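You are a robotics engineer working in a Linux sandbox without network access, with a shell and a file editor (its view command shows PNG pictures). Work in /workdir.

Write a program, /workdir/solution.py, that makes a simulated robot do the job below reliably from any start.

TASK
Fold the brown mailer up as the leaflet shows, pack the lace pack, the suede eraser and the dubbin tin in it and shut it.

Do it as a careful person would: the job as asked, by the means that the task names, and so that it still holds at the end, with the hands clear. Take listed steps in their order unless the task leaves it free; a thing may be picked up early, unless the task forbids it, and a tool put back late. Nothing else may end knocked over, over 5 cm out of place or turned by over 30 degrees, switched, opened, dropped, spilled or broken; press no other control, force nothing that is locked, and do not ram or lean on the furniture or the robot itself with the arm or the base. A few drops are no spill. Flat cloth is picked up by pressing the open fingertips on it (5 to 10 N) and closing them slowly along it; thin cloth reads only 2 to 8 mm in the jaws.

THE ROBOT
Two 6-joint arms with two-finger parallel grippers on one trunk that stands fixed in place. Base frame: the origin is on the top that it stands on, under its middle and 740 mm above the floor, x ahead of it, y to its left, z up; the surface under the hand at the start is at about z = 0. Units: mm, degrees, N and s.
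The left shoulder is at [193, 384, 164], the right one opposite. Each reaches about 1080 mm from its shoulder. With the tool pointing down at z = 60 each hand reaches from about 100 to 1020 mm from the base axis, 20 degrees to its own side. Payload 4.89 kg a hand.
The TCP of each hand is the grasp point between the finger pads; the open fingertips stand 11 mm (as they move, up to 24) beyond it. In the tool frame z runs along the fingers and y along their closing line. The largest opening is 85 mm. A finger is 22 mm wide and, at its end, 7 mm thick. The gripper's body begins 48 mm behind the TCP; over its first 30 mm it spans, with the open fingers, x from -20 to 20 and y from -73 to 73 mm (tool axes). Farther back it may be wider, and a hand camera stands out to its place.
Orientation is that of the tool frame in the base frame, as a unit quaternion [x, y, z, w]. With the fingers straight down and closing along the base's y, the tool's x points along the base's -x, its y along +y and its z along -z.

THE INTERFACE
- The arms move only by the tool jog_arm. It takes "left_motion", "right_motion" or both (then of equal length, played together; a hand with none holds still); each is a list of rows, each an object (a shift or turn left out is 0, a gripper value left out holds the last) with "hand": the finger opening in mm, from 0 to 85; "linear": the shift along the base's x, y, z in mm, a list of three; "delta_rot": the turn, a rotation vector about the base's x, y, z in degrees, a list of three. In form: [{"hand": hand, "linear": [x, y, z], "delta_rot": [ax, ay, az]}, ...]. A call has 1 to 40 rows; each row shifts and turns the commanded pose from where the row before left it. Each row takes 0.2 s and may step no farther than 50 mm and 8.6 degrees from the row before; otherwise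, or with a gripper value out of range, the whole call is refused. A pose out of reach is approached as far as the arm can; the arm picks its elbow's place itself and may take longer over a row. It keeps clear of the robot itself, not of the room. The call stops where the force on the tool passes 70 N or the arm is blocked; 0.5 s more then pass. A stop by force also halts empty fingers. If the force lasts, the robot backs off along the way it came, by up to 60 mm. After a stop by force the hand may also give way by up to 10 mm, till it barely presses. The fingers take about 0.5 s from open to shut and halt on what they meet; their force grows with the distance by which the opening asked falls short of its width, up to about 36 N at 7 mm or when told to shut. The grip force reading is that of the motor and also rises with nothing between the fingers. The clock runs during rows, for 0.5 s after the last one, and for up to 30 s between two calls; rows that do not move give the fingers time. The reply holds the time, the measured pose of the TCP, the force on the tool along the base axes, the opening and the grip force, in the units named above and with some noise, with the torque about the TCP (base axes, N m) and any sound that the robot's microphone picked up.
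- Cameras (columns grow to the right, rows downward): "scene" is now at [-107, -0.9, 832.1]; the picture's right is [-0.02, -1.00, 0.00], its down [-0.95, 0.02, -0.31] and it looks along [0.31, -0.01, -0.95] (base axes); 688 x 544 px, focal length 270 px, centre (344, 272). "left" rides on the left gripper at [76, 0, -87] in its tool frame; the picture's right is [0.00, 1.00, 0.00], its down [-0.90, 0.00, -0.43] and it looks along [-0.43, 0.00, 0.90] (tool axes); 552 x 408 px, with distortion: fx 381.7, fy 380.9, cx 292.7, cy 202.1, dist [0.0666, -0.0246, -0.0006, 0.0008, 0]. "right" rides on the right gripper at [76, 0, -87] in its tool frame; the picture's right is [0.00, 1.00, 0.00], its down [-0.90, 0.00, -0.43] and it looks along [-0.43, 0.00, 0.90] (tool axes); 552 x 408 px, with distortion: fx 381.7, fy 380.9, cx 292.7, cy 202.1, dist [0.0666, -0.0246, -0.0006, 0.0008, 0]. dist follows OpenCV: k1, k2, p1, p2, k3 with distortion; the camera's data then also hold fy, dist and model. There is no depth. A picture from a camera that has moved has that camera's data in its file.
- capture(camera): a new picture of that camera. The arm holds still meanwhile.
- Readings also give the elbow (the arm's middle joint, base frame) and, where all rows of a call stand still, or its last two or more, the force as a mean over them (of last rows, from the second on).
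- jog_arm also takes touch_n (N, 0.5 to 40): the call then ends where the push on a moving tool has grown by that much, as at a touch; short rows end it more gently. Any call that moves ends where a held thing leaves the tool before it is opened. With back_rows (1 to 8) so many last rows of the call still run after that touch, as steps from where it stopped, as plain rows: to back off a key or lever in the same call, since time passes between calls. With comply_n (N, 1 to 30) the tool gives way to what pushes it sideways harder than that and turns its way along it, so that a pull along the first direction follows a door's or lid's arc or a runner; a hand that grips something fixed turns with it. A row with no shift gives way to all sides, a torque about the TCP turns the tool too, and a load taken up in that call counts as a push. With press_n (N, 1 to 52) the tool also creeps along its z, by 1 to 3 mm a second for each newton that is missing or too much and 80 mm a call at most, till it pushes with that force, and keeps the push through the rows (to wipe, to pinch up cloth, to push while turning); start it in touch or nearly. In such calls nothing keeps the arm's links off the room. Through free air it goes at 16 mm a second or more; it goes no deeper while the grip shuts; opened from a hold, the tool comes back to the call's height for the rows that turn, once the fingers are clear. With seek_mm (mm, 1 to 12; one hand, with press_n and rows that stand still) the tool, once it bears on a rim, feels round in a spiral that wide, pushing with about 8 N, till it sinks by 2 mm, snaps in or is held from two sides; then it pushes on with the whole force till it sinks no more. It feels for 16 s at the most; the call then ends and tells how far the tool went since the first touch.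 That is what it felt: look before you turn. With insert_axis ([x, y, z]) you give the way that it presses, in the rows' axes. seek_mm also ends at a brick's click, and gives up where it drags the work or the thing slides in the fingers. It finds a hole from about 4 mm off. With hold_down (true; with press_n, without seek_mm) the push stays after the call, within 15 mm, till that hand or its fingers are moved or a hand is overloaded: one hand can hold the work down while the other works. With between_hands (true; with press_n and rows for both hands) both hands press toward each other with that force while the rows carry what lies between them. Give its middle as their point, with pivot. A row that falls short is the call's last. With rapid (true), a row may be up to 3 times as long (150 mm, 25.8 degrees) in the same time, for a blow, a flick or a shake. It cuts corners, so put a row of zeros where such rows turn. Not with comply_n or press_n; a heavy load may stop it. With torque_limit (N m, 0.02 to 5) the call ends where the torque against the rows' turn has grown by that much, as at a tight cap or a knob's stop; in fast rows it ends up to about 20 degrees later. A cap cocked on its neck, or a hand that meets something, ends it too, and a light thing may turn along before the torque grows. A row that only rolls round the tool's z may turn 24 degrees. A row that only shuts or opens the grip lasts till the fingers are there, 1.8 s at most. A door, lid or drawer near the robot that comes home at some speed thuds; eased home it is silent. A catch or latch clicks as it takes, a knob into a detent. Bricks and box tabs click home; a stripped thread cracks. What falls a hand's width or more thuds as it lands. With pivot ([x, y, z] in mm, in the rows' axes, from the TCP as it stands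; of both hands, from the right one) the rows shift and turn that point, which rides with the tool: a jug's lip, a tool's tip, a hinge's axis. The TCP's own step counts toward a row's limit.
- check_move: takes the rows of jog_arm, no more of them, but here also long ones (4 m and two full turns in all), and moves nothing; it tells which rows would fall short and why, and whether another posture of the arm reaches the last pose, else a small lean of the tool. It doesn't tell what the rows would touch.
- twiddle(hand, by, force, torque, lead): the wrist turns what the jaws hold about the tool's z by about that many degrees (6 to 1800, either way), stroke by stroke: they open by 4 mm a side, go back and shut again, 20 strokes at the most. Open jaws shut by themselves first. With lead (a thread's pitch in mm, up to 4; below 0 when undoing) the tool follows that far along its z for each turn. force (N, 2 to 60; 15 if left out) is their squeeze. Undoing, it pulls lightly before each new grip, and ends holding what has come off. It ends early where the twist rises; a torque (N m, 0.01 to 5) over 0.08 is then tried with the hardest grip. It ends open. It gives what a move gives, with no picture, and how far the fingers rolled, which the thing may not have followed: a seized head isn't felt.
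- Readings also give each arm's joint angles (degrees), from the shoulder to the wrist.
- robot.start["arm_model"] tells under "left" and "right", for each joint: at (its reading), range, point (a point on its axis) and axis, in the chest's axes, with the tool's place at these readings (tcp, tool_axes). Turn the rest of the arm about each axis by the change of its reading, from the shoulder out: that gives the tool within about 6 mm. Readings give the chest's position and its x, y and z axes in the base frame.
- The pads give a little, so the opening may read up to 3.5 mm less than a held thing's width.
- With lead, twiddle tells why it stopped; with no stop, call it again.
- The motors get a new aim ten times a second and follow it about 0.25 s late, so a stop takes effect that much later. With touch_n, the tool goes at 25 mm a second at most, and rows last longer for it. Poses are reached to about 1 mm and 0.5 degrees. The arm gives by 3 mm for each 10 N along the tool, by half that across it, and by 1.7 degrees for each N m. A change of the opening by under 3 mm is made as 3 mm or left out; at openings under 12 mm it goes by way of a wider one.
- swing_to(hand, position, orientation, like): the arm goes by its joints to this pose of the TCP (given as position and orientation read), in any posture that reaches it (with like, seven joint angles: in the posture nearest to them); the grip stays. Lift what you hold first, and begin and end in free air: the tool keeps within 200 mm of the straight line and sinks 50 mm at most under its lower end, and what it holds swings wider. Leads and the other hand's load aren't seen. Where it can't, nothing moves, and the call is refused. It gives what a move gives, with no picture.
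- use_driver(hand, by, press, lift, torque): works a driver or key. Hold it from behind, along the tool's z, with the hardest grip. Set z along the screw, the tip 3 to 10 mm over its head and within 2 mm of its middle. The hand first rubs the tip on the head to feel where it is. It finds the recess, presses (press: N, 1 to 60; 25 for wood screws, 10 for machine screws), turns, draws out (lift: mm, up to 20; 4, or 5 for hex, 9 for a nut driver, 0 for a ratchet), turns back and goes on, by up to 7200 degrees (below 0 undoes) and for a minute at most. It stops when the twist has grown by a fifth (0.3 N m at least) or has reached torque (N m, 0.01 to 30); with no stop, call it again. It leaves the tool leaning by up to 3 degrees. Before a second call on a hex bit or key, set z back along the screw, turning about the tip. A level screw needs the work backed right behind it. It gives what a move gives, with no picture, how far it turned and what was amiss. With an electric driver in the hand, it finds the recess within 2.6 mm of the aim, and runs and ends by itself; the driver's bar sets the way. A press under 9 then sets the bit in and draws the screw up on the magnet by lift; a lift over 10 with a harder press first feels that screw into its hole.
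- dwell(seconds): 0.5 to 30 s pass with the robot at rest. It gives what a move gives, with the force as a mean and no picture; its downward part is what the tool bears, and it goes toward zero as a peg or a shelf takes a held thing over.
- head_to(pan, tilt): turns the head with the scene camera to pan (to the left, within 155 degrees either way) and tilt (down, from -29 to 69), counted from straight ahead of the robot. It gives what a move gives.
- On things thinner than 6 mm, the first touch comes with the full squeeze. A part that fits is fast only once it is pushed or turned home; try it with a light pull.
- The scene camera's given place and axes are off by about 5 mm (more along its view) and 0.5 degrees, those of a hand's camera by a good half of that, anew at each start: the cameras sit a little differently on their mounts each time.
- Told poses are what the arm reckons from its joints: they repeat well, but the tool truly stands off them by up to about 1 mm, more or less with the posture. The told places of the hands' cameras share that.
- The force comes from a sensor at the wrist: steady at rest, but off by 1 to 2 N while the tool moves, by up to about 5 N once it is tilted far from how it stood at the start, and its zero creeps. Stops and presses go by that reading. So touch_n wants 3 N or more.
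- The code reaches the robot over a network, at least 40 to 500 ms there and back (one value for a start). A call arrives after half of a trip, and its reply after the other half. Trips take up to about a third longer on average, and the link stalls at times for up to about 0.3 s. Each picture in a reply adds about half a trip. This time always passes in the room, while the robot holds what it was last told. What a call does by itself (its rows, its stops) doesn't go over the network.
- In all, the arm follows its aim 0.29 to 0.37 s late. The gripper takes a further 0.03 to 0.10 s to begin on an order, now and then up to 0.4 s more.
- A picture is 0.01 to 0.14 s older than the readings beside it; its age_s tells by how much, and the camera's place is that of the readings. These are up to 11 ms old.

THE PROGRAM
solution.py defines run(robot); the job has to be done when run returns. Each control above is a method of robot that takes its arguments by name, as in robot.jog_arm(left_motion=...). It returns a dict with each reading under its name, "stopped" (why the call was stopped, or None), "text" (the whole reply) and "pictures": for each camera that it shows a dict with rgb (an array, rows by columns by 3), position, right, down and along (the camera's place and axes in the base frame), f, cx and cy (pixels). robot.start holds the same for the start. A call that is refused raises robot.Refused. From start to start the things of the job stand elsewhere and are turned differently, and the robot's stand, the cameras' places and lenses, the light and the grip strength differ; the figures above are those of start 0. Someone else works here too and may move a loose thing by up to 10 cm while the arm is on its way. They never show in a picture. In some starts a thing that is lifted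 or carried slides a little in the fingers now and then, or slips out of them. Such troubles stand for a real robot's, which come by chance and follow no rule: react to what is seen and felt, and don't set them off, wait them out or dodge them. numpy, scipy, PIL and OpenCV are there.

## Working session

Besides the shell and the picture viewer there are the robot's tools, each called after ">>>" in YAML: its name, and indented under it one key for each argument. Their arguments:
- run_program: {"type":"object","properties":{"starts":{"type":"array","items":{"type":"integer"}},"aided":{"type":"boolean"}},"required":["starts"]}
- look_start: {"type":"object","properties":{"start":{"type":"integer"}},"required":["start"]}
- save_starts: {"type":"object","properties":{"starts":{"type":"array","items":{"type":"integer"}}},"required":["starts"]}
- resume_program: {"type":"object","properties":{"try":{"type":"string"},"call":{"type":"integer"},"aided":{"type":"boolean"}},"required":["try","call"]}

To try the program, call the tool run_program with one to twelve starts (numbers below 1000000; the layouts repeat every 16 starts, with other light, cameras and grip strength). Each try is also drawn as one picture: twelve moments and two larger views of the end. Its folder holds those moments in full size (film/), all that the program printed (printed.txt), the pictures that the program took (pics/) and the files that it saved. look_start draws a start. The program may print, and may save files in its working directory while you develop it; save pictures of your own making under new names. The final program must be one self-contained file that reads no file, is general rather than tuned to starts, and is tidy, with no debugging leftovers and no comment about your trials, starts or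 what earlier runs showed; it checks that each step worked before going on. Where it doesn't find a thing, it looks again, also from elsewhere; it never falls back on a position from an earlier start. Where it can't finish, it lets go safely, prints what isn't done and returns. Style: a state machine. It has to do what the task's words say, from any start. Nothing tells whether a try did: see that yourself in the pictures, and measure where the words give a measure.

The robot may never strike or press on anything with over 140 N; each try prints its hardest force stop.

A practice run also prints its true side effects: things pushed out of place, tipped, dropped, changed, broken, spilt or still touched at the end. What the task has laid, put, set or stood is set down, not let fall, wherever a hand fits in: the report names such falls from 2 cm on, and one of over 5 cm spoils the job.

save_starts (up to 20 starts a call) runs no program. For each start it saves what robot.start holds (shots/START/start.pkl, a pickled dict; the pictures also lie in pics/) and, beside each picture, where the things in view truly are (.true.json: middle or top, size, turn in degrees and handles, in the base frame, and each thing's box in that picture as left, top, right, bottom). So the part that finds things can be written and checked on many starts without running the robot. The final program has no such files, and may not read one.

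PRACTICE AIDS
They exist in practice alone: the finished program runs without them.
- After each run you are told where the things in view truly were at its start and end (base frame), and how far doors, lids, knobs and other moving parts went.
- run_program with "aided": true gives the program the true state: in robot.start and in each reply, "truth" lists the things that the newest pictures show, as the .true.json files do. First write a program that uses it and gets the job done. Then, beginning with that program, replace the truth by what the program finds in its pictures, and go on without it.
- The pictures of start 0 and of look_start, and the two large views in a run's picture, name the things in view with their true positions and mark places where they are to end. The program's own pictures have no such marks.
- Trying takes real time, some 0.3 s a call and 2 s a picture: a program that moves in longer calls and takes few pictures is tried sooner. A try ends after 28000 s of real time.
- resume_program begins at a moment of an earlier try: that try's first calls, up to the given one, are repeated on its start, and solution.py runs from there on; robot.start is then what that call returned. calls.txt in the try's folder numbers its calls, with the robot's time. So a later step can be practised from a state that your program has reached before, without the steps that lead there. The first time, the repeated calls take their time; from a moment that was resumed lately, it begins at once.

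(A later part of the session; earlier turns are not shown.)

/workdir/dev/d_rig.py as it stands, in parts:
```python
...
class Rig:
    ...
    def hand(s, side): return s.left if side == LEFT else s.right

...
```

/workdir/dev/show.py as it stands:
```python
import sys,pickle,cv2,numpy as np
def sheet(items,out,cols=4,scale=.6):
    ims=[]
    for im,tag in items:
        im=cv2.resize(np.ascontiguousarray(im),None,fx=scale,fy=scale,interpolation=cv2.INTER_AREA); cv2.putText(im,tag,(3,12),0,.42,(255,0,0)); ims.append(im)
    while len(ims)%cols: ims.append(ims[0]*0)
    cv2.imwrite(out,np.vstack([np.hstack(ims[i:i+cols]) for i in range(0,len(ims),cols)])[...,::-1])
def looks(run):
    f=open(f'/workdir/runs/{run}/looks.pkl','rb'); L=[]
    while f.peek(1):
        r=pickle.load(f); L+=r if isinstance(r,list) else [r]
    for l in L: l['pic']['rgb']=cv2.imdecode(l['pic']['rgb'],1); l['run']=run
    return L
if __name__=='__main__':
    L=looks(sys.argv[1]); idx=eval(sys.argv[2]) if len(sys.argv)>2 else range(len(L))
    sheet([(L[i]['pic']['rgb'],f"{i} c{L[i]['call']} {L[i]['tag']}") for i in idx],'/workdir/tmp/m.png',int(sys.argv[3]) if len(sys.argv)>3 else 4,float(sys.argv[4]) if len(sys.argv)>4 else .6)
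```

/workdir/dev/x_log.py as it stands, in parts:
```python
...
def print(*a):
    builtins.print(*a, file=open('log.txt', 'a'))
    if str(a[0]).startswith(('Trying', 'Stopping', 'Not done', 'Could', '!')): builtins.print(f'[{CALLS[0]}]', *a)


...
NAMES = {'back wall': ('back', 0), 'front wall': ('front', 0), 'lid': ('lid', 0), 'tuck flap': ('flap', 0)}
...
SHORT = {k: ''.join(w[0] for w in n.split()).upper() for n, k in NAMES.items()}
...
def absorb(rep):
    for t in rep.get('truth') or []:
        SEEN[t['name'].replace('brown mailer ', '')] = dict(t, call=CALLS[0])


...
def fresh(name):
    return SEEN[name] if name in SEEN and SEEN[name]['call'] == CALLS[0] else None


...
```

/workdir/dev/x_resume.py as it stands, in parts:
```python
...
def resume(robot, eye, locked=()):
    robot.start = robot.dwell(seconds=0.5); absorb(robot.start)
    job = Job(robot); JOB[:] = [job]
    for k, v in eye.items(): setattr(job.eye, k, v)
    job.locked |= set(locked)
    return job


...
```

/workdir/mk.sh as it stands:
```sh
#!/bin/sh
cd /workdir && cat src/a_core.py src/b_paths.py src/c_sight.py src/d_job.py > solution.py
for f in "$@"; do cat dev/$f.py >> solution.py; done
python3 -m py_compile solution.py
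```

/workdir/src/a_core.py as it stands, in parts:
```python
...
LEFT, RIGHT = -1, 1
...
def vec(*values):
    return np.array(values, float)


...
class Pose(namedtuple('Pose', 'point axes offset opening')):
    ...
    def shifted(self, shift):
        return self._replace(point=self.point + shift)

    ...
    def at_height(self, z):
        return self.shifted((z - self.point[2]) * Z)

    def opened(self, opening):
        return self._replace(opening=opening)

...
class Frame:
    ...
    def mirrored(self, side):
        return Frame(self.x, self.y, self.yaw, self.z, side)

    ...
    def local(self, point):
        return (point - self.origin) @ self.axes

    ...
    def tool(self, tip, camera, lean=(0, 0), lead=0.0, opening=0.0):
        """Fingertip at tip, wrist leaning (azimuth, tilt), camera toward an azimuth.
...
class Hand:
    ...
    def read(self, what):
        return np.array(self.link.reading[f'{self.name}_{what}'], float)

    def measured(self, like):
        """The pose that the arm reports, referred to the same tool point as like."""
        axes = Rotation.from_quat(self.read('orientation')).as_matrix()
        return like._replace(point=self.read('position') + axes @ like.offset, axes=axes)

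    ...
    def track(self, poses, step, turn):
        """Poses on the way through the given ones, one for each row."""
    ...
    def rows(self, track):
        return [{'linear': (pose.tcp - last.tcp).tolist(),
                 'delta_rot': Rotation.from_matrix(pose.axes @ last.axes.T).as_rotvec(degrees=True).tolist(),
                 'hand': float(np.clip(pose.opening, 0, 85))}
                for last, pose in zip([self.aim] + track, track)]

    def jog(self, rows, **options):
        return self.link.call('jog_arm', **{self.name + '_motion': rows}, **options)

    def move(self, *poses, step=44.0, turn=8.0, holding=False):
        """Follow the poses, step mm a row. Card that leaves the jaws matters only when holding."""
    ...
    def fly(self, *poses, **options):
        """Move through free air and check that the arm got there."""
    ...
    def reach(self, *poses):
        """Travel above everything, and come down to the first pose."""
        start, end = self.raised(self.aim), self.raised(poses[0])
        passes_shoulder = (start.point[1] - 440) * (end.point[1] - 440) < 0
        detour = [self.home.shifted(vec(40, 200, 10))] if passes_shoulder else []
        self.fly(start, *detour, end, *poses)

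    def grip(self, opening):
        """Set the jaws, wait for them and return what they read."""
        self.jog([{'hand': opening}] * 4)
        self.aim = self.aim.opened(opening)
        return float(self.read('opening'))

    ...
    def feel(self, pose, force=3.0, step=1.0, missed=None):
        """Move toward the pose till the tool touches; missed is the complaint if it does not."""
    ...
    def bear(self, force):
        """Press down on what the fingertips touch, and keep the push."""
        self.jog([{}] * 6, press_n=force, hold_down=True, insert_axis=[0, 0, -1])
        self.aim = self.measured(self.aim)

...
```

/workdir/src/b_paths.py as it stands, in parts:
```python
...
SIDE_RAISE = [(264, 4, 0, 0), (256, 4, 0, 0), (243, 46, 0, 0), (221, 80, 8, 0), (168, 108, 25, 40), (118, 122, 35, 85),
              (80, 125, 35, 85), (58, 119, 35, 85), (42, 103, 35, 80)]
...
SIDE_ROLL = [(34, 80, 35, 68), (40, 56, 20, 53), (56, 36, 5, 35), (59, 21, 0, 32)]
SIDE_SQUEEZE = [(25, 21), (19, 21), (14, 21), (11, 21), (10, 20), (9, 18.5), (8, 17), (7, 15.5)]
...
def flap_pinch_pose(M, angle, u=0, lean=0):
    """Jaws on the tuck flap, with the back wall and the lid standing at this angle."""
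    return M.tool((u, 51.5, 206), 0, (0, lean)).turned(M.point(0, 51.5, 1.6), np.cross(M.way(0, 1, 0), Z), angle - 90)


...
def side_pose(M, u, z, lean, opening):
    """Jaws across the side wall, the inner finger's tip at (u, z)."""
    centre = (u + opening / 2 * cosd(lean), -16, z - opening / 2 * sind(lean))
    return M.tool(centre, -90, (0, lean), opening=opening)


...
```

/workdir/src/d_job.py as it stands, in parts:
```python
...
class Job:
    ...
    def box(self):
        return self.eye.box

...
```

```bash
cd /workdir; ls runs/062_start189/film runs/062_start189/pics | head -30; sed -n 206,231p runs/062_start189/calls.txt | tr '\n' ';'; echo; sed -n 252,270p runs/062_start179/calls.txt | tr '\n' ';'; echo; sed -n 252,286p runs/061_start211/calls.txt | tr '\n' ';'; echo; sed -n 253,266p runs/062_start188/calls.txt | tr '\n' ';'; cat dev/x_resume.py dev/eyeof.py
```

```text
runs/062_start189/film:
00_0s.png
01_36s.png
02_76s.png
03_117s.png
04_167s.png
05_247s.png
06_311s.png
07_436s.png
08_606s.png
09_752s.png
10_883s.png
11_997s.png

runs/062_start189/pics:
000_left.json
000_left.png
000_right.json
000_right.png
000_scene.json
000_scene.png
002_right.json
002_right.png
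005_right.json
005_right.png
008_right.json
008_right.png
010_right.json
010_right.png
017_right.json
206 505.9 s capture;207 510.3 s jog_arm;208 512.4 s jog_arm;209 516.1 s jog_arm;210 520.2 s jog_arm;211 528.9 s jog_arm;212 532.4 s jog_arm;213 533.9 s jog_arm;214 535.6 s jog_arm;215 537.1 s jog_arm;216 538.6 s jog_arm;217 540.0 s jog_arm;218 541.5 s jog_arm;219 543.0 s jog_arm;220 544.5 s jog_arm;221 546.2 s jog_arm;222 548.1 s jog_arm;223 554.6 s jog_arm;224 555.9 s jog_arm;225 557.6 s jog_arm;226 560.5 s jog_arm;227 562.2 s jog_arm;228 563.3 s jog_arm;229 564.4 s jog_arm;230 567.9 s jog_arm;231 568.0 s capture;
252 613.9 s capture;253 617.4 s jog_arm;254 621.1 s jog_arm;255 622.1 s jog_arm;256 623.9 s jog_arm;257 627.0 s jog_arm;258 627.9 s jog_arm;259 628.9 s jog_arm;260 633.1 s jog_arm;261 634.1 s jog_arm;262 635.3 s jog_arm;263 637.2 s jog_arm;264 639.0 s jog_arm;265 640.4 s jog_arm;266 642.3 s jog_arm;267 644.5 s jog_arm;268 647.0 s jog_arm;269 647.2 s capture;270 650.5 s jog_arm;
252 632.5 s jog_arm;253 633.9 s jog_arm;254 635.0 s jog_arm;255 638.5 s jog_arm;256 639.5 s jog_arm;257 640.4 s jog_arm;258 640.5 s capture;259 645.0 s jog_arm;260 647.2 s jog_arm;261 649.5 s jog_arm;262 653.4 s jog_arm;263 661.3 s jog_arm;264 662.9 s jog_arm;265 664.6 s jog_arm;266 666.1 s jog_arm;267 667.6 s jog_arm;268 669.2 s jog_arm;269 670.5 s jog_arm;270 671.4 s jog_arm;271 672.9 s jog_arm;272 674.5 s jog_arm;273 676.6 s jog_arm;274 678.5 s jog_arm;275 683.9 s jog_arm;276 685.8 s jog_arm;277 686.9 s jog_arm;278 688.6 s jog_arm;279 691.6 s jog_arm;280 692.5 s jog_arm;281 694.2 s jog_arm;282 695.5 s jog_arm;283 696.7 s jog_arm;284 700.2 s jog_arm;285 700.3 s capture;286 703.7 s jog_arm;
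253 633.5 s jog_arm;254 633.6 s capture;255 636.9 s jog_arm;256 640.2 s jog_arm;257 642.0 s jog_arm;258 643.4 s jog_arm;259 652.2 s jog_arm;260 653.4 s jog_arm;261 654.3 s jog_arm;262 656.1 s jog_arm;263 658.4 s jog_arm;264 661.3 s jog_arm;265 661.5 s capture;266 664.8 s jog_arm;

# ---- resume hook: the eye's state is given as text (dev/eyeof.py RUN CALL)
def resume(robot, eye, locked=()):
    robot.start = robot.dwell(seconds=0.5); absorb(robot.start)
    job = Job(robot); JOB[:] = [job]
    for k, v in eye.items(): setattr(job.eye, k, v)
    job.locked |= set(locked)
    return job


def play(job, first, last=None):
    phases = job.phases()
    ix = lambda a: a if a is None else next(i for i, p in enumerate(phases) if any(a in s.aim for s in p))
    for phase in phases[ix(first):ix(last)]:
        while True:
            waiting = [s for s in phase if not s.reached()]
            if not waiting: break
            try: job.work(waiting[0])
            except Failed as failure:
                print(f'Stopping: {failure}.'); return False
    return True
"""python3 dev/eyeof.py RUN CALL -> prints 'EYE = ...; LOCKED = ...' as the eye stood after the look at CALL (taken from the next record)"""
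import sys; sys.path.insert(0,'/workdir/dev')
from show import looks
import numpy as np
L=looks(sys.argv[1]); c=int(sys.argv[2])
l=next(l for l in L if l['call']>c); l0=[l for l in L if l['call']<=c][-1]; e=l['eye']
r=lambda d:{a:round(float(b),2) for a,b in d.items()}
print(f"\n\nEYE = dict(found=True, tint=np.array({[round(float(t),4) for t in e['tint']]}), shape={r(e['shape'])}, rest={r(e['rest'])}, expected={{}}, settled={l0['eye']['settled'] or 'set()'})")
print(f"LOCKED = {l0['locked'] or 'set()'}")
```

View /workdir/runs/062_start189/film.png

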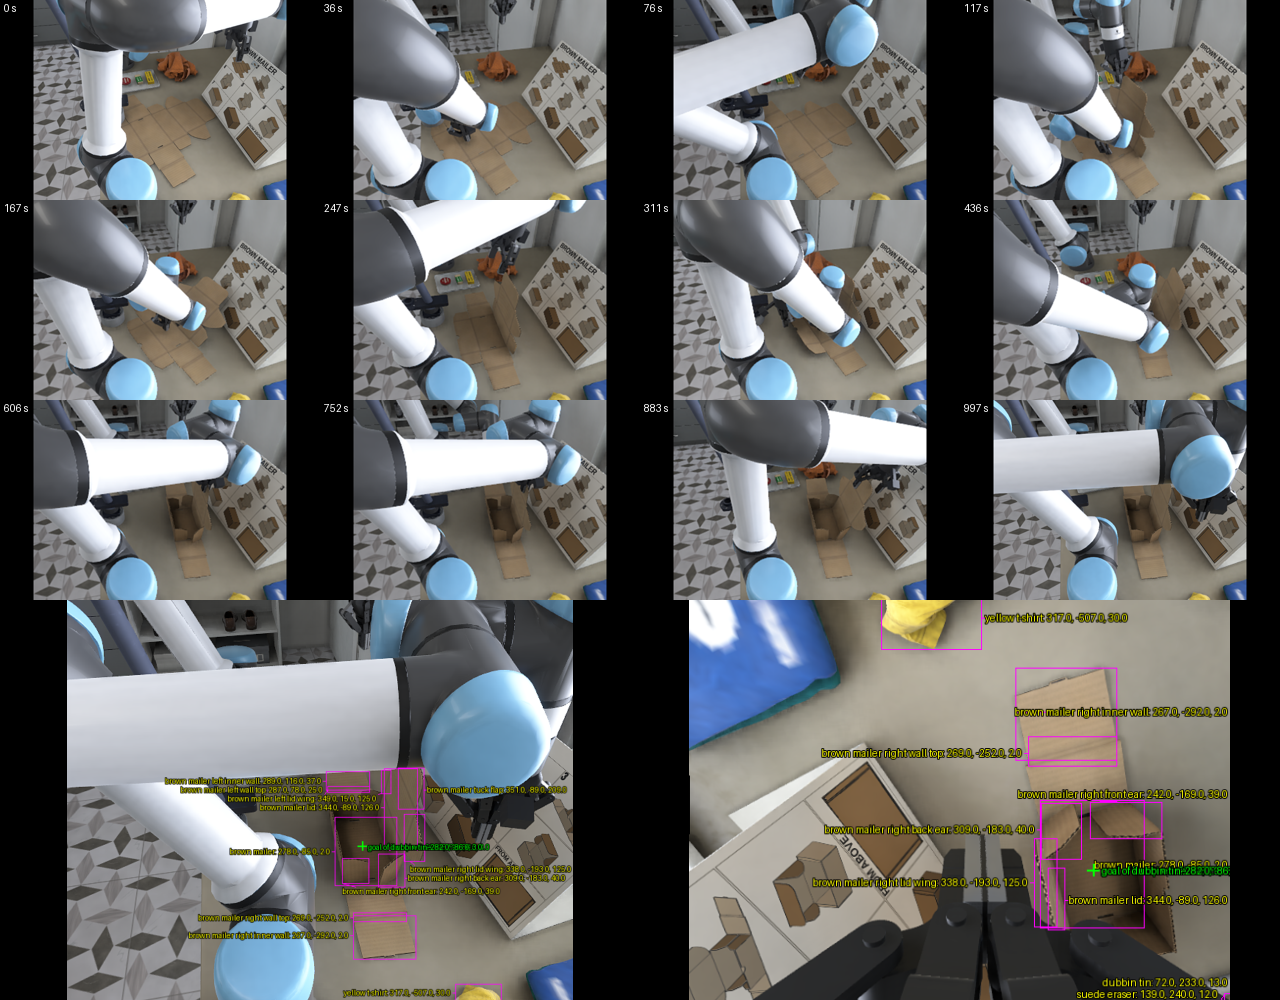

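```bash
cd /workdir
python3 dev/eyeof.py 062_start189 206 > dev/eye189.py; cat > dev/zlib.py <<'E'


def snap(job, tag, cam='left', names=('outer wall', 'wall top', 'inner wall', 'back ear', 'front ear')):
    rep = job.link.robot.capture(camera=cam); CALLS[0] += 1; absorb(rep)
    h = job.left; M = job.box.mirrored(LEFT); t = fresh('brown mailer')
    T = ' '.join(f"{SHORT[NAMES[n]]}={fresh(n)['now']:.0f}" for n in ['left ' + n for n in names] + ['back wall', 'front wall'] if fresh(n))
    iw = fresh('left inner wall')
    builtins.print(tag, 'tip', M.local(h.measured(h.aim).point).round(), 'F', (h.read('wrist_force') @ M.axes).round(1), 'op', h.read('opening'), 'g', h.read('grasp_force'),
                   'box', t and (M.local(vec(*t['centre'])).round(), t['yaw'], t.get('tilt')), 'IW', iw and M.local(vec(*iw['centre'])).round(), T)
E
cat > dev/z1.py <<'E'


def run(robot):
    job = resume(robot, EYE, LOCKED); hand, M = job.left, job.box.mirrored(LEFT)
    path = [side_pose(M, *k) for k in SIDE_RAISE + SIDE_ROLL]; hand.aim = hand.measured(path[0])
    snap(job, 'start'); track = hand.track(path[1:], 7, 4)
    for i in range(0, 30, 3):
        part = track[i:i + 3]; hand.jog(hand.rows(part)); hand.aim = part[-1]; snap(job, str(i + 3))
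    hand.move(*track[30:], step=9); snap(job, 'end')
    for opening, z in SIDE_SQUEEZE:
        hand.aim = hand.aim.opened(opening)
        hand.move(*[side_pose(M, 89.5 - (max(opening + 1, 9.5) + opening) / 2, z, 0, opening)] * 4, step=3)
        builtins.print('sq', opening, hand.read('opening'), hand.read('grasp_force'))
E
./mk.sh x_log x_resume eye189 zlib z1
```

```text
(no output)
```

>>> resume_program:
  try: "062_start189"
  call: 210
  aided: true

```text
start 189: the program ran to its end; ended at 553 s after 32 calls; force stops 0; side effects: kit box flap is still touched; picture: runs/063_start189/film.png
truly, at the start (base frame, mm): brown mailer middle [145.0, -105.0, 2.0], turned -70.0 degrees; lace pack middle [195.0, 245.0, 12.0], turned -86.0 degrees; brown mailer inside top [149.0, -104.0, 3.0], turned -70.0 degrees; suede eraser middle [139.0, 240.0, 12.0], turned -81.0 degrees; dubbin tin middle [72.0, 233.0, 13.0], turned -84.0 degrees; door lever middle [664.0, 661.0, 281.0], turned to -0.0 degrees (shut 0.0, open 40.0); mailer leaflet middle [546.0, -118.0, 133.0], turned -82.0 degrees; brown mailer tuck flap middle [389.0, -16.0, 2.0], turned to -0.0 degrees (shut 90.0, open 0.0); brown mailer lid middle [311.0, -45.0, 2.0], turned to -0.0 degrees (shut 90.0, open 0.0); brown mailer right lid wing middle [346.0, -143.0, 2.0], turned to 0.0 degrees (shut 90.0, open 0.0); brown mailer left lid wing middle [273.0, 53.0, 2.0], turned to 0.0 degrees (shut 90.0, open 0.0); brown mailer back wall middle [229.0, -75.0, 2.0], turned to -0.0 degrees (shut 90.0, open 0.0); brown mailer right back ear middle [264.0, -176.0, 2.0], turned to 0.0 degrees (shut 90.0, open 0.0); orange t-shirt middle [351.0, 300.0, 30.0], its own corners (two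 of the hem, then the upper outer ends) [[274.0, 321.0, 2.0], [340.0, 271.0, 4.0], [339.0, 214.0, 1.0], [296.0, 389.0, 1.0]], the middle of its top edge [450.0, 275.0, 9.0], 18% lying open; brown mailer left back ear middle [190.0, 26.0, 2.0], turned to 0.0 degrees (shut 90.0, open 0.0); door middle [664.0, 950.0, 259.0], turned to 0.0 degrees (shut 0.0, open 100.0)
truly, at the end (base frame, mm): brown mailer middle [296.0, -86.0, 2.0], turned -93.0 degrees; brown mailer inside top [300.0, -86.0, 3.0], turned -93.0 degrees; dubbin tin middle [72.0, 233.0, 13.0], turned -84.0 degrees; brown mailer left front ear middle [270.0, 1.0, 39.0], turned to 89.3 degrees (shut 90.0, open 0.0); brown mailer tuck flap middle [346.0, -89.0, 210.0], turned to -1.3 degrees (shut 90.0, open 0.0); brown mailer left back ear middle [334.0, 9.0, 38.0], turned to 58.7 degrees (shut 90.0, open 0.0); brown mailer left outer wall middle [303.0, 40.0, 6.0], turned to 6.9 degrees (shut 90.0, open 0.0); brown mailer left wall top middle [306.0, 80.0, 11.0], turned to 0.6 degrees (shut 90.0, open 0.0); brown mailer front wall middle [242.0, -83.0, 39.0], turned to 85.9 degrees (shut 90.0, open 0.0); brown mailer lid middle [347.0, -89.0, 126.0], turned to 2.1 degrees (shut 90.0, open 0.0); brown mailer back wall middle [348.0, -89.0, 39.0], turned to 89.3 degrees (shut 90.0, open 0.0); brown mailer left lid wing middle [353.0, 15.0, 125.0], turned to 0.0 degrees (shut 90.0, open 0.0); brown mailer right lid wing middle [341.0, -193.0, 125.0], turned to 0.0 degrees (shut 90.0, open 0.0); brown mailer left inner wall middle [308.0, 119.0, 16.0], turned to 0.3 degrees (shut 90.0, open 0.0); brown mailer right front ear middle [259.0, -169.0, 39.0], turned to 89.2 degrees (shut 90.0, open 0.0); brown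 mailer right back ear middle [322.0, -183.0, 38.0], turned to 63.0 degrees (shut 90.0, open 0.0)
truly, parts that move: door lever turns from 0 (shut) to 40 (open) degrees: -0 at the start, -0 to -0 on the way, -0 at the end; brown mailer tuck flap turns from 90 (shut) to 0 (open) degrees: -0 at the start, -1.3 to 1.8 on the way, -1.3 at the end; brown mailer lid turns from 90 (shut) to 0 (open) degrees: -0 at the start, -0.4 to 9.6 on the way, 2.1 at the end; brown mailer right lid wing turns from 90 (shut) to 0 (open) degrees: 0 at the start, 0 to 0 on the way, 0 at the end; brown mailer left lid wing turns from 90 (shut) to 0 (open) degrees: 0 at the start, 0 to 0 on the way, 0 at the end; brown mailer back wall turns from 90 (shut) to 0 (open) degrees: -0 at the start, -0 to 149.8 on the way, 89.3 at the end; brown mailer right back ear turns from 90 (shut) to 0 (open) degrees: 0 at the start, -30 to 63.2 on the way, 63 at the end; brown mailer left back ear turns from 90 (shut) to 0 (open) degrees: 0 at the start, -30 to 61.7 on the way, 58.7 at the end
start tip [263. -17.   4.] F [-0.5  1.2 -0.2] op 0.0 g 29.8 box (array([-1.,  2.,  2.]), -93.0, 0) IW [205.   2.  16.] LOW=7 LWT=1 LIW=0 LBE=59 LFE=88
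3 tip [254. -15.  10.] F [ 0.2  0.9 -0.9] op 0.0 g 29.5 box (array([-1.,  2.,  2.]), -93.0, 0) IW [205.   2.  16.] LOW=7 LWT=1 LIW=0 LBE=59 LFE=88
6 tip [249. -15.  29.] F [ 0.2  1.1 -0.3] op 0.0 g 29.8 box (array([-1.,  2.,  2.]), -93.0, 0) IW [205.   2.  16.] LOW=7 LWT=1 LIW=0 LBE=59 LFE=88
9 tip [243. -16.  46.] F [0.1 0.7 0.1] op 0.0 g 29.5 box (array([-1.,  2.,  2.]), -93.0, 0) IW [205.   2.  16.] LOW=7 LWT=1 LIW=0 LBE=59 LFE=88 BW=89
12 tip [232. -15.  63.] F [ 0.4  0.9 -0.5] op 0.0 g 29.8 box (array([-1.,  2.,  2.]), -93.0, 0) IW [205.   2.  16.] LOW=7 LWT=1 LIW=0 LBE=59 LFE=88 BW=89
15 tip [221. -15.  81.] F [ 0.2  0.8 -0.6] op 0.0 g 30.1 box (array([-1.,  2.,  2.]), -93.0, 0) IW [205.   2.  16.] LOW=7 LWT=1 LIW=0 LBE=59 LFE=88 BW=89
18 tip [204. -15.  91.] F [ 0.6  1.  -0.5] op 20.0 g 0.1 box (array([-1.,  2.,  2.]), -93.0, 0) IW [205.   2.  16.] LOW=7 LWT=1 LIW=0 LBE=59 LFE=88 BW=89
21 tip [187. -16. 100.] F [ 0.9  1.3 -0.7] op 40.0 g 0.1 box (array([-1.,  2.,  2.]), -93.0, 0) IW [204.   2.  16.] LOW=7 LWT=1 LIW=0 LBE=59 LFE=88 BW=89
24 tip [172. -16. 104.] F [ 0.4  1.2 -0.6] op 62.8 g 0.1 box (array([-1.,  2.,  2.]), -93.0, 0) IW [204.   2.  16.] LOW=7 LWT=1 LIW=0 LBE=59 LFE=88 BW=89 FW=86
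27 tip [153. -16.  98.] F [ 0.7  1.6 -0.7] op 85.1 g 0.0 box (array([-1.,  2.,  2.]), -93.0, 0) IW [204.   2.  16.] LOW=7 LWT=1 LIW=0 LBE=59 LFE=88 BW=89 FW=86
30 tip [134. -16. 100.] F [ 0.8  1.7 -0.6] op 85.1 g 0.0 box (array([-1.,  2.,  2.]), -93.0, 0) IW [204.   2.  16.] LOW=7 LWT=1 LIW=0 LBE=59 LFE=88 BW=89 FW=86
end tip [ 75. -16.  22.] F [ 0.1  1.2 -0.3] op 31.7 g 0.1 box (array([-1.,  2.,  2.]), -93.0, 0) IW [204.   2.  16.] LOW=7 LWT=1 LIW=0 LBE=59 LFE=89 BW=89 FW=86
sq 25 24.5 0.1
sq 19 18.4 0.0
sq 14 13.7 0.0
sq 11 10.4 0.1
sq 10 10.4 0.1
sq 9 9.5 0.2
sq 8 9.5 0.1
sq 7 6.5 0.0
```

```bash
cd /workdir
cat > dev/z2.py <<'E'


def run(robot):
    job = resume(robot, EYE, LOCKED); hand, M = job.left, job.box.mirrored(LEFT); R = job.right; R.aim = R.measured(flap_pinch_pose(job.box, 90, 35, 8)).opened(0)
    path = [side_pose(M, *k) for k in SIDE_RAISE + SIDE_ROLL]; hand.aim = hand.measured(path[0])
    def tilt(a, b): R.move(*[flap_pinch_pose(job.box, x, 35, 8) for x in np.linspace(a, b, 8)], step=8, turn=3, holding=True)
    tilt(90, 70); snap(job, 'back')
    for k in range(1, len(path)):
        hand.move(path[k], step=7, turn=4); snap(job, str(k))
        if k == KNOT: tilt(70, 90); snap(job, 'up')
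    for opening, z in SIDE_SQUEEZE:
        hand.aim = hand.aim.opened(opening)
        hand.move(*[side_pose(M, 89.5 - (max(opening + 1, 9.5) + opening) / 2, z, 0, opening)] * 4, step=3)
        builtins.print('sq', opening, hand.read('opening'), hand.read('grasp_force'), job.link.clicks)
    snap(job, 'squeezed'); hand.grip(22); top = M.tool((85, -12, 80), -90)
    hand.move(hand.aim.at_height(100), top.at_height(100), step=20)
    if hand.feel(top.shifted(-8 * Z)): hand.bear(15)
    snap(job, f'clicks {job.link.clicks}')
KNOT = 3
E
./mk.sh x_log x_resume eye189 zlib z2
```

```text
(no output)
```

>>> resume_program:
  try: "062_start189"
  call: 210
  aided: true

```text
start 189: the program ran to its end; ended at 576 s after 43 calls; force stops 0; side effects: kit box flap is still touched; kit box left roll is still touched; picture: runs/064_start189/film.png
truly, at the start (base frame, mm): brown mailer middle [145.0, -105.0, 2.0], turned -70.0 degrees; lace pack middle [195.0, 245.0, 12.0], turned -86.0 degrees; brown mailer inside top [149.0, -104.0, 3.0], turned -70.0 degrees; suede eraser middle [139.0, 240.0, 12.0], turned -81.0 degrees; dubbin tin middle [72.0, 233.0, 13.0], turned -84.0 degrees; door lever middle [664.0, 661.0, 281.0], turned to -0.0 degrees (shut 0.0, open 40.0); mailer leaflet middle [546.0, -118.0, 133.0], turned -82.0 degrees; brown mailer tuck flap middle [389.0, -16.0, 2.0], turned to -0.0 degrees (shut 90.0, open 0.0); brown mailer lid middle [311.0, -45.0, 2.0], turned to -0.0 degrees (shut 90.0, open 0.0); brown mailer right lid wing middle [346.0, -143.0, 2.0], turned to 0.0 degrees (shut 90.0, open 0.0); brown mailer left lid wing middle [273.0, 53.0, 2.0], turned to 0.0 degrees (shut 90.0, open 0.0); brown mailer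 back wall middle [229.0, -75.0, 2.0], turned to -0.0 degrees (shut 90.0, open 0.0); brown mailer right back ear middle [264.0, -176.0, 2.0], turned to 0.0 degrees (shut 90.0, open 0.0); orange t-shirt middle [351.0, 300.0, 30.0], its own corners (two of the hem, then the upper outer ends) [[274.0, 321.0, 2.0], [340.0, 271.0, 4.0], [339.0, 214.0, 1.0], [296.0, 389.0, 1.0]], the middle of its top edge [450.0, 275.0, 9.0], 18% lying open; brown mailer left back ear middle [190.0, 26.0, 2.0], turned to 0.0 degrees (shut 90.0, open 0.0); door middle [664.0, 950.0, 259.0], turned to 0.0 degrees (shut 0.0, open 100.0)
truly, at the end (base frame, mm): brown mailer middle [295.0, -86.0, 2.0], turned -93.0 degrees; brown mailer inside top [299.0, -86.0, 3.0], turned -93.0 degrees; suede eraser middle [139.0, 240.0, 12.0], turned -81.0 degrees; dubbin tin middle [72.0, 233.0, 13.0], turned -84.0 degrees; brown mailer left wall top middle [300.0, -2.0, 76.0], turned to 91.2 degrees (shut 90.0, open 0.0); brown mailer tuck flap middle [347.0, -89.0, 210.0], turned to -0.1 degrees (shut 90.0, open 0.0); brown mailer left inner wall middle [299.0, -5.0, 40.0], turned to 88.3 degrees (shut 90.0, open 0.0); brown mailer left outer wall middle [300.0, 2.0, 39.0], turned to 90.1 degrees (shut 90.0, open 0.0); brown mailer left front ear middle [270.0, 1.0, 38.0], turned to 89.6 degrees (shut 90.0, open 0.0); brown mailer left lid wing middle [353.0, 15.0, 125.0], turned to 0.0 degrees (shut 90.0, open 0.0); brown mailer left back ear middle [328.0, -3.0, 38.0], turned to 89.6 degrees (shut 90.0, open 0.0); brown mailer lid middle [347.0, -89.0, 127.0], turned to 0.7 degrees (shut 90.0, open 0.0); brown mailer front wall middle [242.0, -83.0, 39.0], turned to 88.5 degrees (shut 90.0, open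 0.0); brown mailer back wall middle [347.0, -89.0, 39.0], turned to 89.5 degrees (shut 90.0, open 0.0); brown mailer right lid wing middle [341.0, -193.0, 125.0], turned to 0.0 degrees (shut 90.0, open 0.0); brown mailer right front ear middle [260.0, -169.0, 38.0], turned to 89.1 degrees (shut 90.0, open 0.0)
truly, parts that move: door lever turns from 0 (shut) to 40 (open) degrees: -0 at the start, -0 to -0 on the way, -0 at the end; brown mailer tuck flap turns from 90 (shut) to 0 (open) degrees: -0 at the start, -2 to -0 on the way, -0.1 at the end; brown mailer lid turns from 90 (shut) to 0 (open) degrees: -0 at the start, -0 to 5.1 on the way, 0.7 at the end; brown mailer right lid wing turns from 90 (shut) to 0 (open) degrees: 0 at the start, 0 to 0 on the way, 0 at the end; brown mailer left lid wing turns from 90 (shut) to 0 (open) degrees: 0 at the start, 0 to 0 on the way, 0 at the end; brown mailer back wall turns from 90 (shut) to 0 (open) degrees: -0 at the start, -0 to 89.5 on the way, 89.5 at the end; brown mailer right back ear turns from 90 (shut) to 0 (open) degrees: 0 at the start, 0 to 63 on the way, 63 at the end; brown mailer left back ear turns from 90 (shut) to 0 (open) degrees: 0 at the start, 0 to 90 on the way, 89.6 at the end
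=0 LBE=59
1 tip [256. -16.   5.] F [ 0.4  0.8 -0.2] op 0.0 g 29.8 box (array([-1.,  1.,  2.]), -93.0, 0) IW [201.   0.  33.] LOW=14 LWT=1 LIW=0 LBE=59 LFE=88
2 tip [243. -16.  46.] F [-0.1  0.5 -0.4] op 0.0 g 29.9 box (array([-1.,  1.,  2.]), -93.0, 0) IW [196.   1.  49.] LOW=23 LWT=1 LIW=0 LBE=59 LFE=88
3 tip [221. -15.  81.] F [ 0.7  0.9 -0.7] op 0.0 g 29.9 box (array([-2.,  1.,  2.]), -93.0, 1) IW [181.   1.  73.] LOW=34 LWT=4 LIW=3 LBE=59 LFE=88
up tip [221. -16.  81.] F [ 0.8  0.6 -0.7] op 0.0 g 29.6 box (array([-1.,  1.,  2.]), -93.0, 0) IW [182.   1.  72.] LOW=33 LWT=5 LIW=4 LBE=80 LFE=88 BW=87
4 tip [186. -15. 100.] F [ 1.1  0.5 -0.9] op 39.6 g 0.0 box (array([-1.,  1.,  2.]), -93.0, 0) IW [149.   1. 102.] LOW=54 LWT=6 LIW=6 LBE=85 LFE=88 BW=88
5 tip [153. -16.  98.] F [ 1.1  1.1 -0.6] op 84.8 g 0.1 box (array([-1., -0.,  2.]), -93.0, 0) IW [109.  -1. 117.] LOW=76 LWT=6 LIW=5 LBE=88 LFE=88 BW=88 FW=86
6 tip [115. -16. 101.] F [ 1.1  1.3 -0.6] op 84.8 g 0.0 box (array([-1., -0.,  2.]), -93.0, 0) IW [ 76.  -1. 119.] LOW=90 LWT=8 LIW=6 LBE=90 LFE=90 BW=88 FW=86
7 tip [ 93. -16.  95.] F [ 2.4  2.4 -0.2] op 85.1 g 0.7 box (array([-2., -0.,  2.]), -93.0, 0) IW [ 61.  -1. 112.] LOW=90 LWT=23 LIW=13 LBE=90 LFE=90 BW=88 FW=86
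8 tip [ 75. -16.  81.] F [2.1 1.3 0.3] op 81.2 g 0.1 box (array([-2., -0.,  2.]), -93.0, 0) IW [49. -1. 99.] LOW=90 LWT=48 LIW=12 LBE=90 LFE=90 BW=88 FW=86
9 tip [ 62. -16.  61.] F [1.1 1.6 1. ] op 68.0 g 0.4 box (array([-1., -0.,  2.]), -93.0, 0) IW [43.  0. 80.] LOW=90 LWT=76 LIW=11 LBE=90 LFE=90 BW=89 FW=86
10 tip [ 65. -15.  47.] F [0.7 1.5 2. ] op 53.3 g 0.8 box (array([-1.,  1.,  2.]), -93.0, 0) IW [47. -0. 60.] LOW=90 LWT=99 LIW=16 LBE=90 LFE=90 BW=89 FW=86
11 tip [ 74. -16.  35.] F [-1.   1.5  1.4] op 34.7 g 0.7 box (array([-1.,  1.,  2.]), -93.0, 0) IW [61.  0. 44.] LOW=90 LWT=99 LIW=49 LBE=90 LFE=90 BW=89 FW=86
12 tip [ 75. -15.  22.] F [-0.8  0.9  1.3] op 32.0 g 0.6 box (array([-1.,  1.,  2.]), -93.0, 0) IW [67.  1. 41.] LOW=90 LWT=99 LIW=59 LBE=90 LFE=90 BW=89 FW=86
sq 25 26.5 4.0 0
sq 19 22.0 9.7 0
sq 14 15.7 4.4 0
sq 11 12.4 6.1 0
sq 10 11.5 4.8 0
sq 9 10.4 7.2 0
sq 8 10.4 9.7 0
sq 7 9.2 11.3 1
squeezed tip [ 84. -15.  21.] F [ 2.  -1.2 13.8] op 9.2 g 11.3 box (array([-1.,  1.,  2.]), -93.0, 0) IW [81.  1. 41.] LOW=90 LWT=80 LIW=100 LBE=90 LFE=90 BW=89 FW=88
clicks 1 tip [ 84. -11.  77.] F [ 0.3 -2.5 15.3] op 0.0 g 26.7 box (array([-1.,  1.,  2.]), -93.0, 0) IW [80. -0. 40.] LOW=90 LWT=91 LIW=88 LBE=90 LFE=90 BW=90 FW=88
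```

```bash
cd /workdir; wc src/*.py; ls dev
```

```text
  301  1322 11860 src/a_core.py
  161  1002  6693 src/b_paths.py
  385  2560 20984 src/c_sight.py
  467  2106 21744 src/d_job.py
 1314  6990 61281 total
base.py
chk.py
d_rig.py
e1.py
e10.py
e11.py
e12.py
e13.py
e14.py
e15.py
e16.py
e17.py
e2.py
e3.py
e4.py
e5.py
e6.py
e7.py
e8.py
e9.py
ed.py
ends.py
eye189.py
eye240.py
eyeof.py
geo.py
kin.py
lay.py
m1_core.py
m2_paths.py
m3_steps.py
mont.py
p1.py
p2.py
p3.py
p4.py
p5.py
p6.py
p7.py
p8.py
show.py
t1.py
t10.py
t11.py
t12.py
t13.py
t14.py
t15.py
t16.py
t17.py
t18.py
t19.py
t2.py
t20.py
t21.py
t22.py
t23.py
t24.py
t3.py
t4.py
t5.py
t6.py
t7.py
t8.py
t9.py
tools.py
v0.py
v1.py
v2.py
v3.py
v4.py
v5.py
v6.py
v7.py
vlib.py
x_log.py
x_resume.py
x_sab.py
x_truth.py
y1.py
y2.py
y3.py
z1.py
z2.py
zlib.py
```

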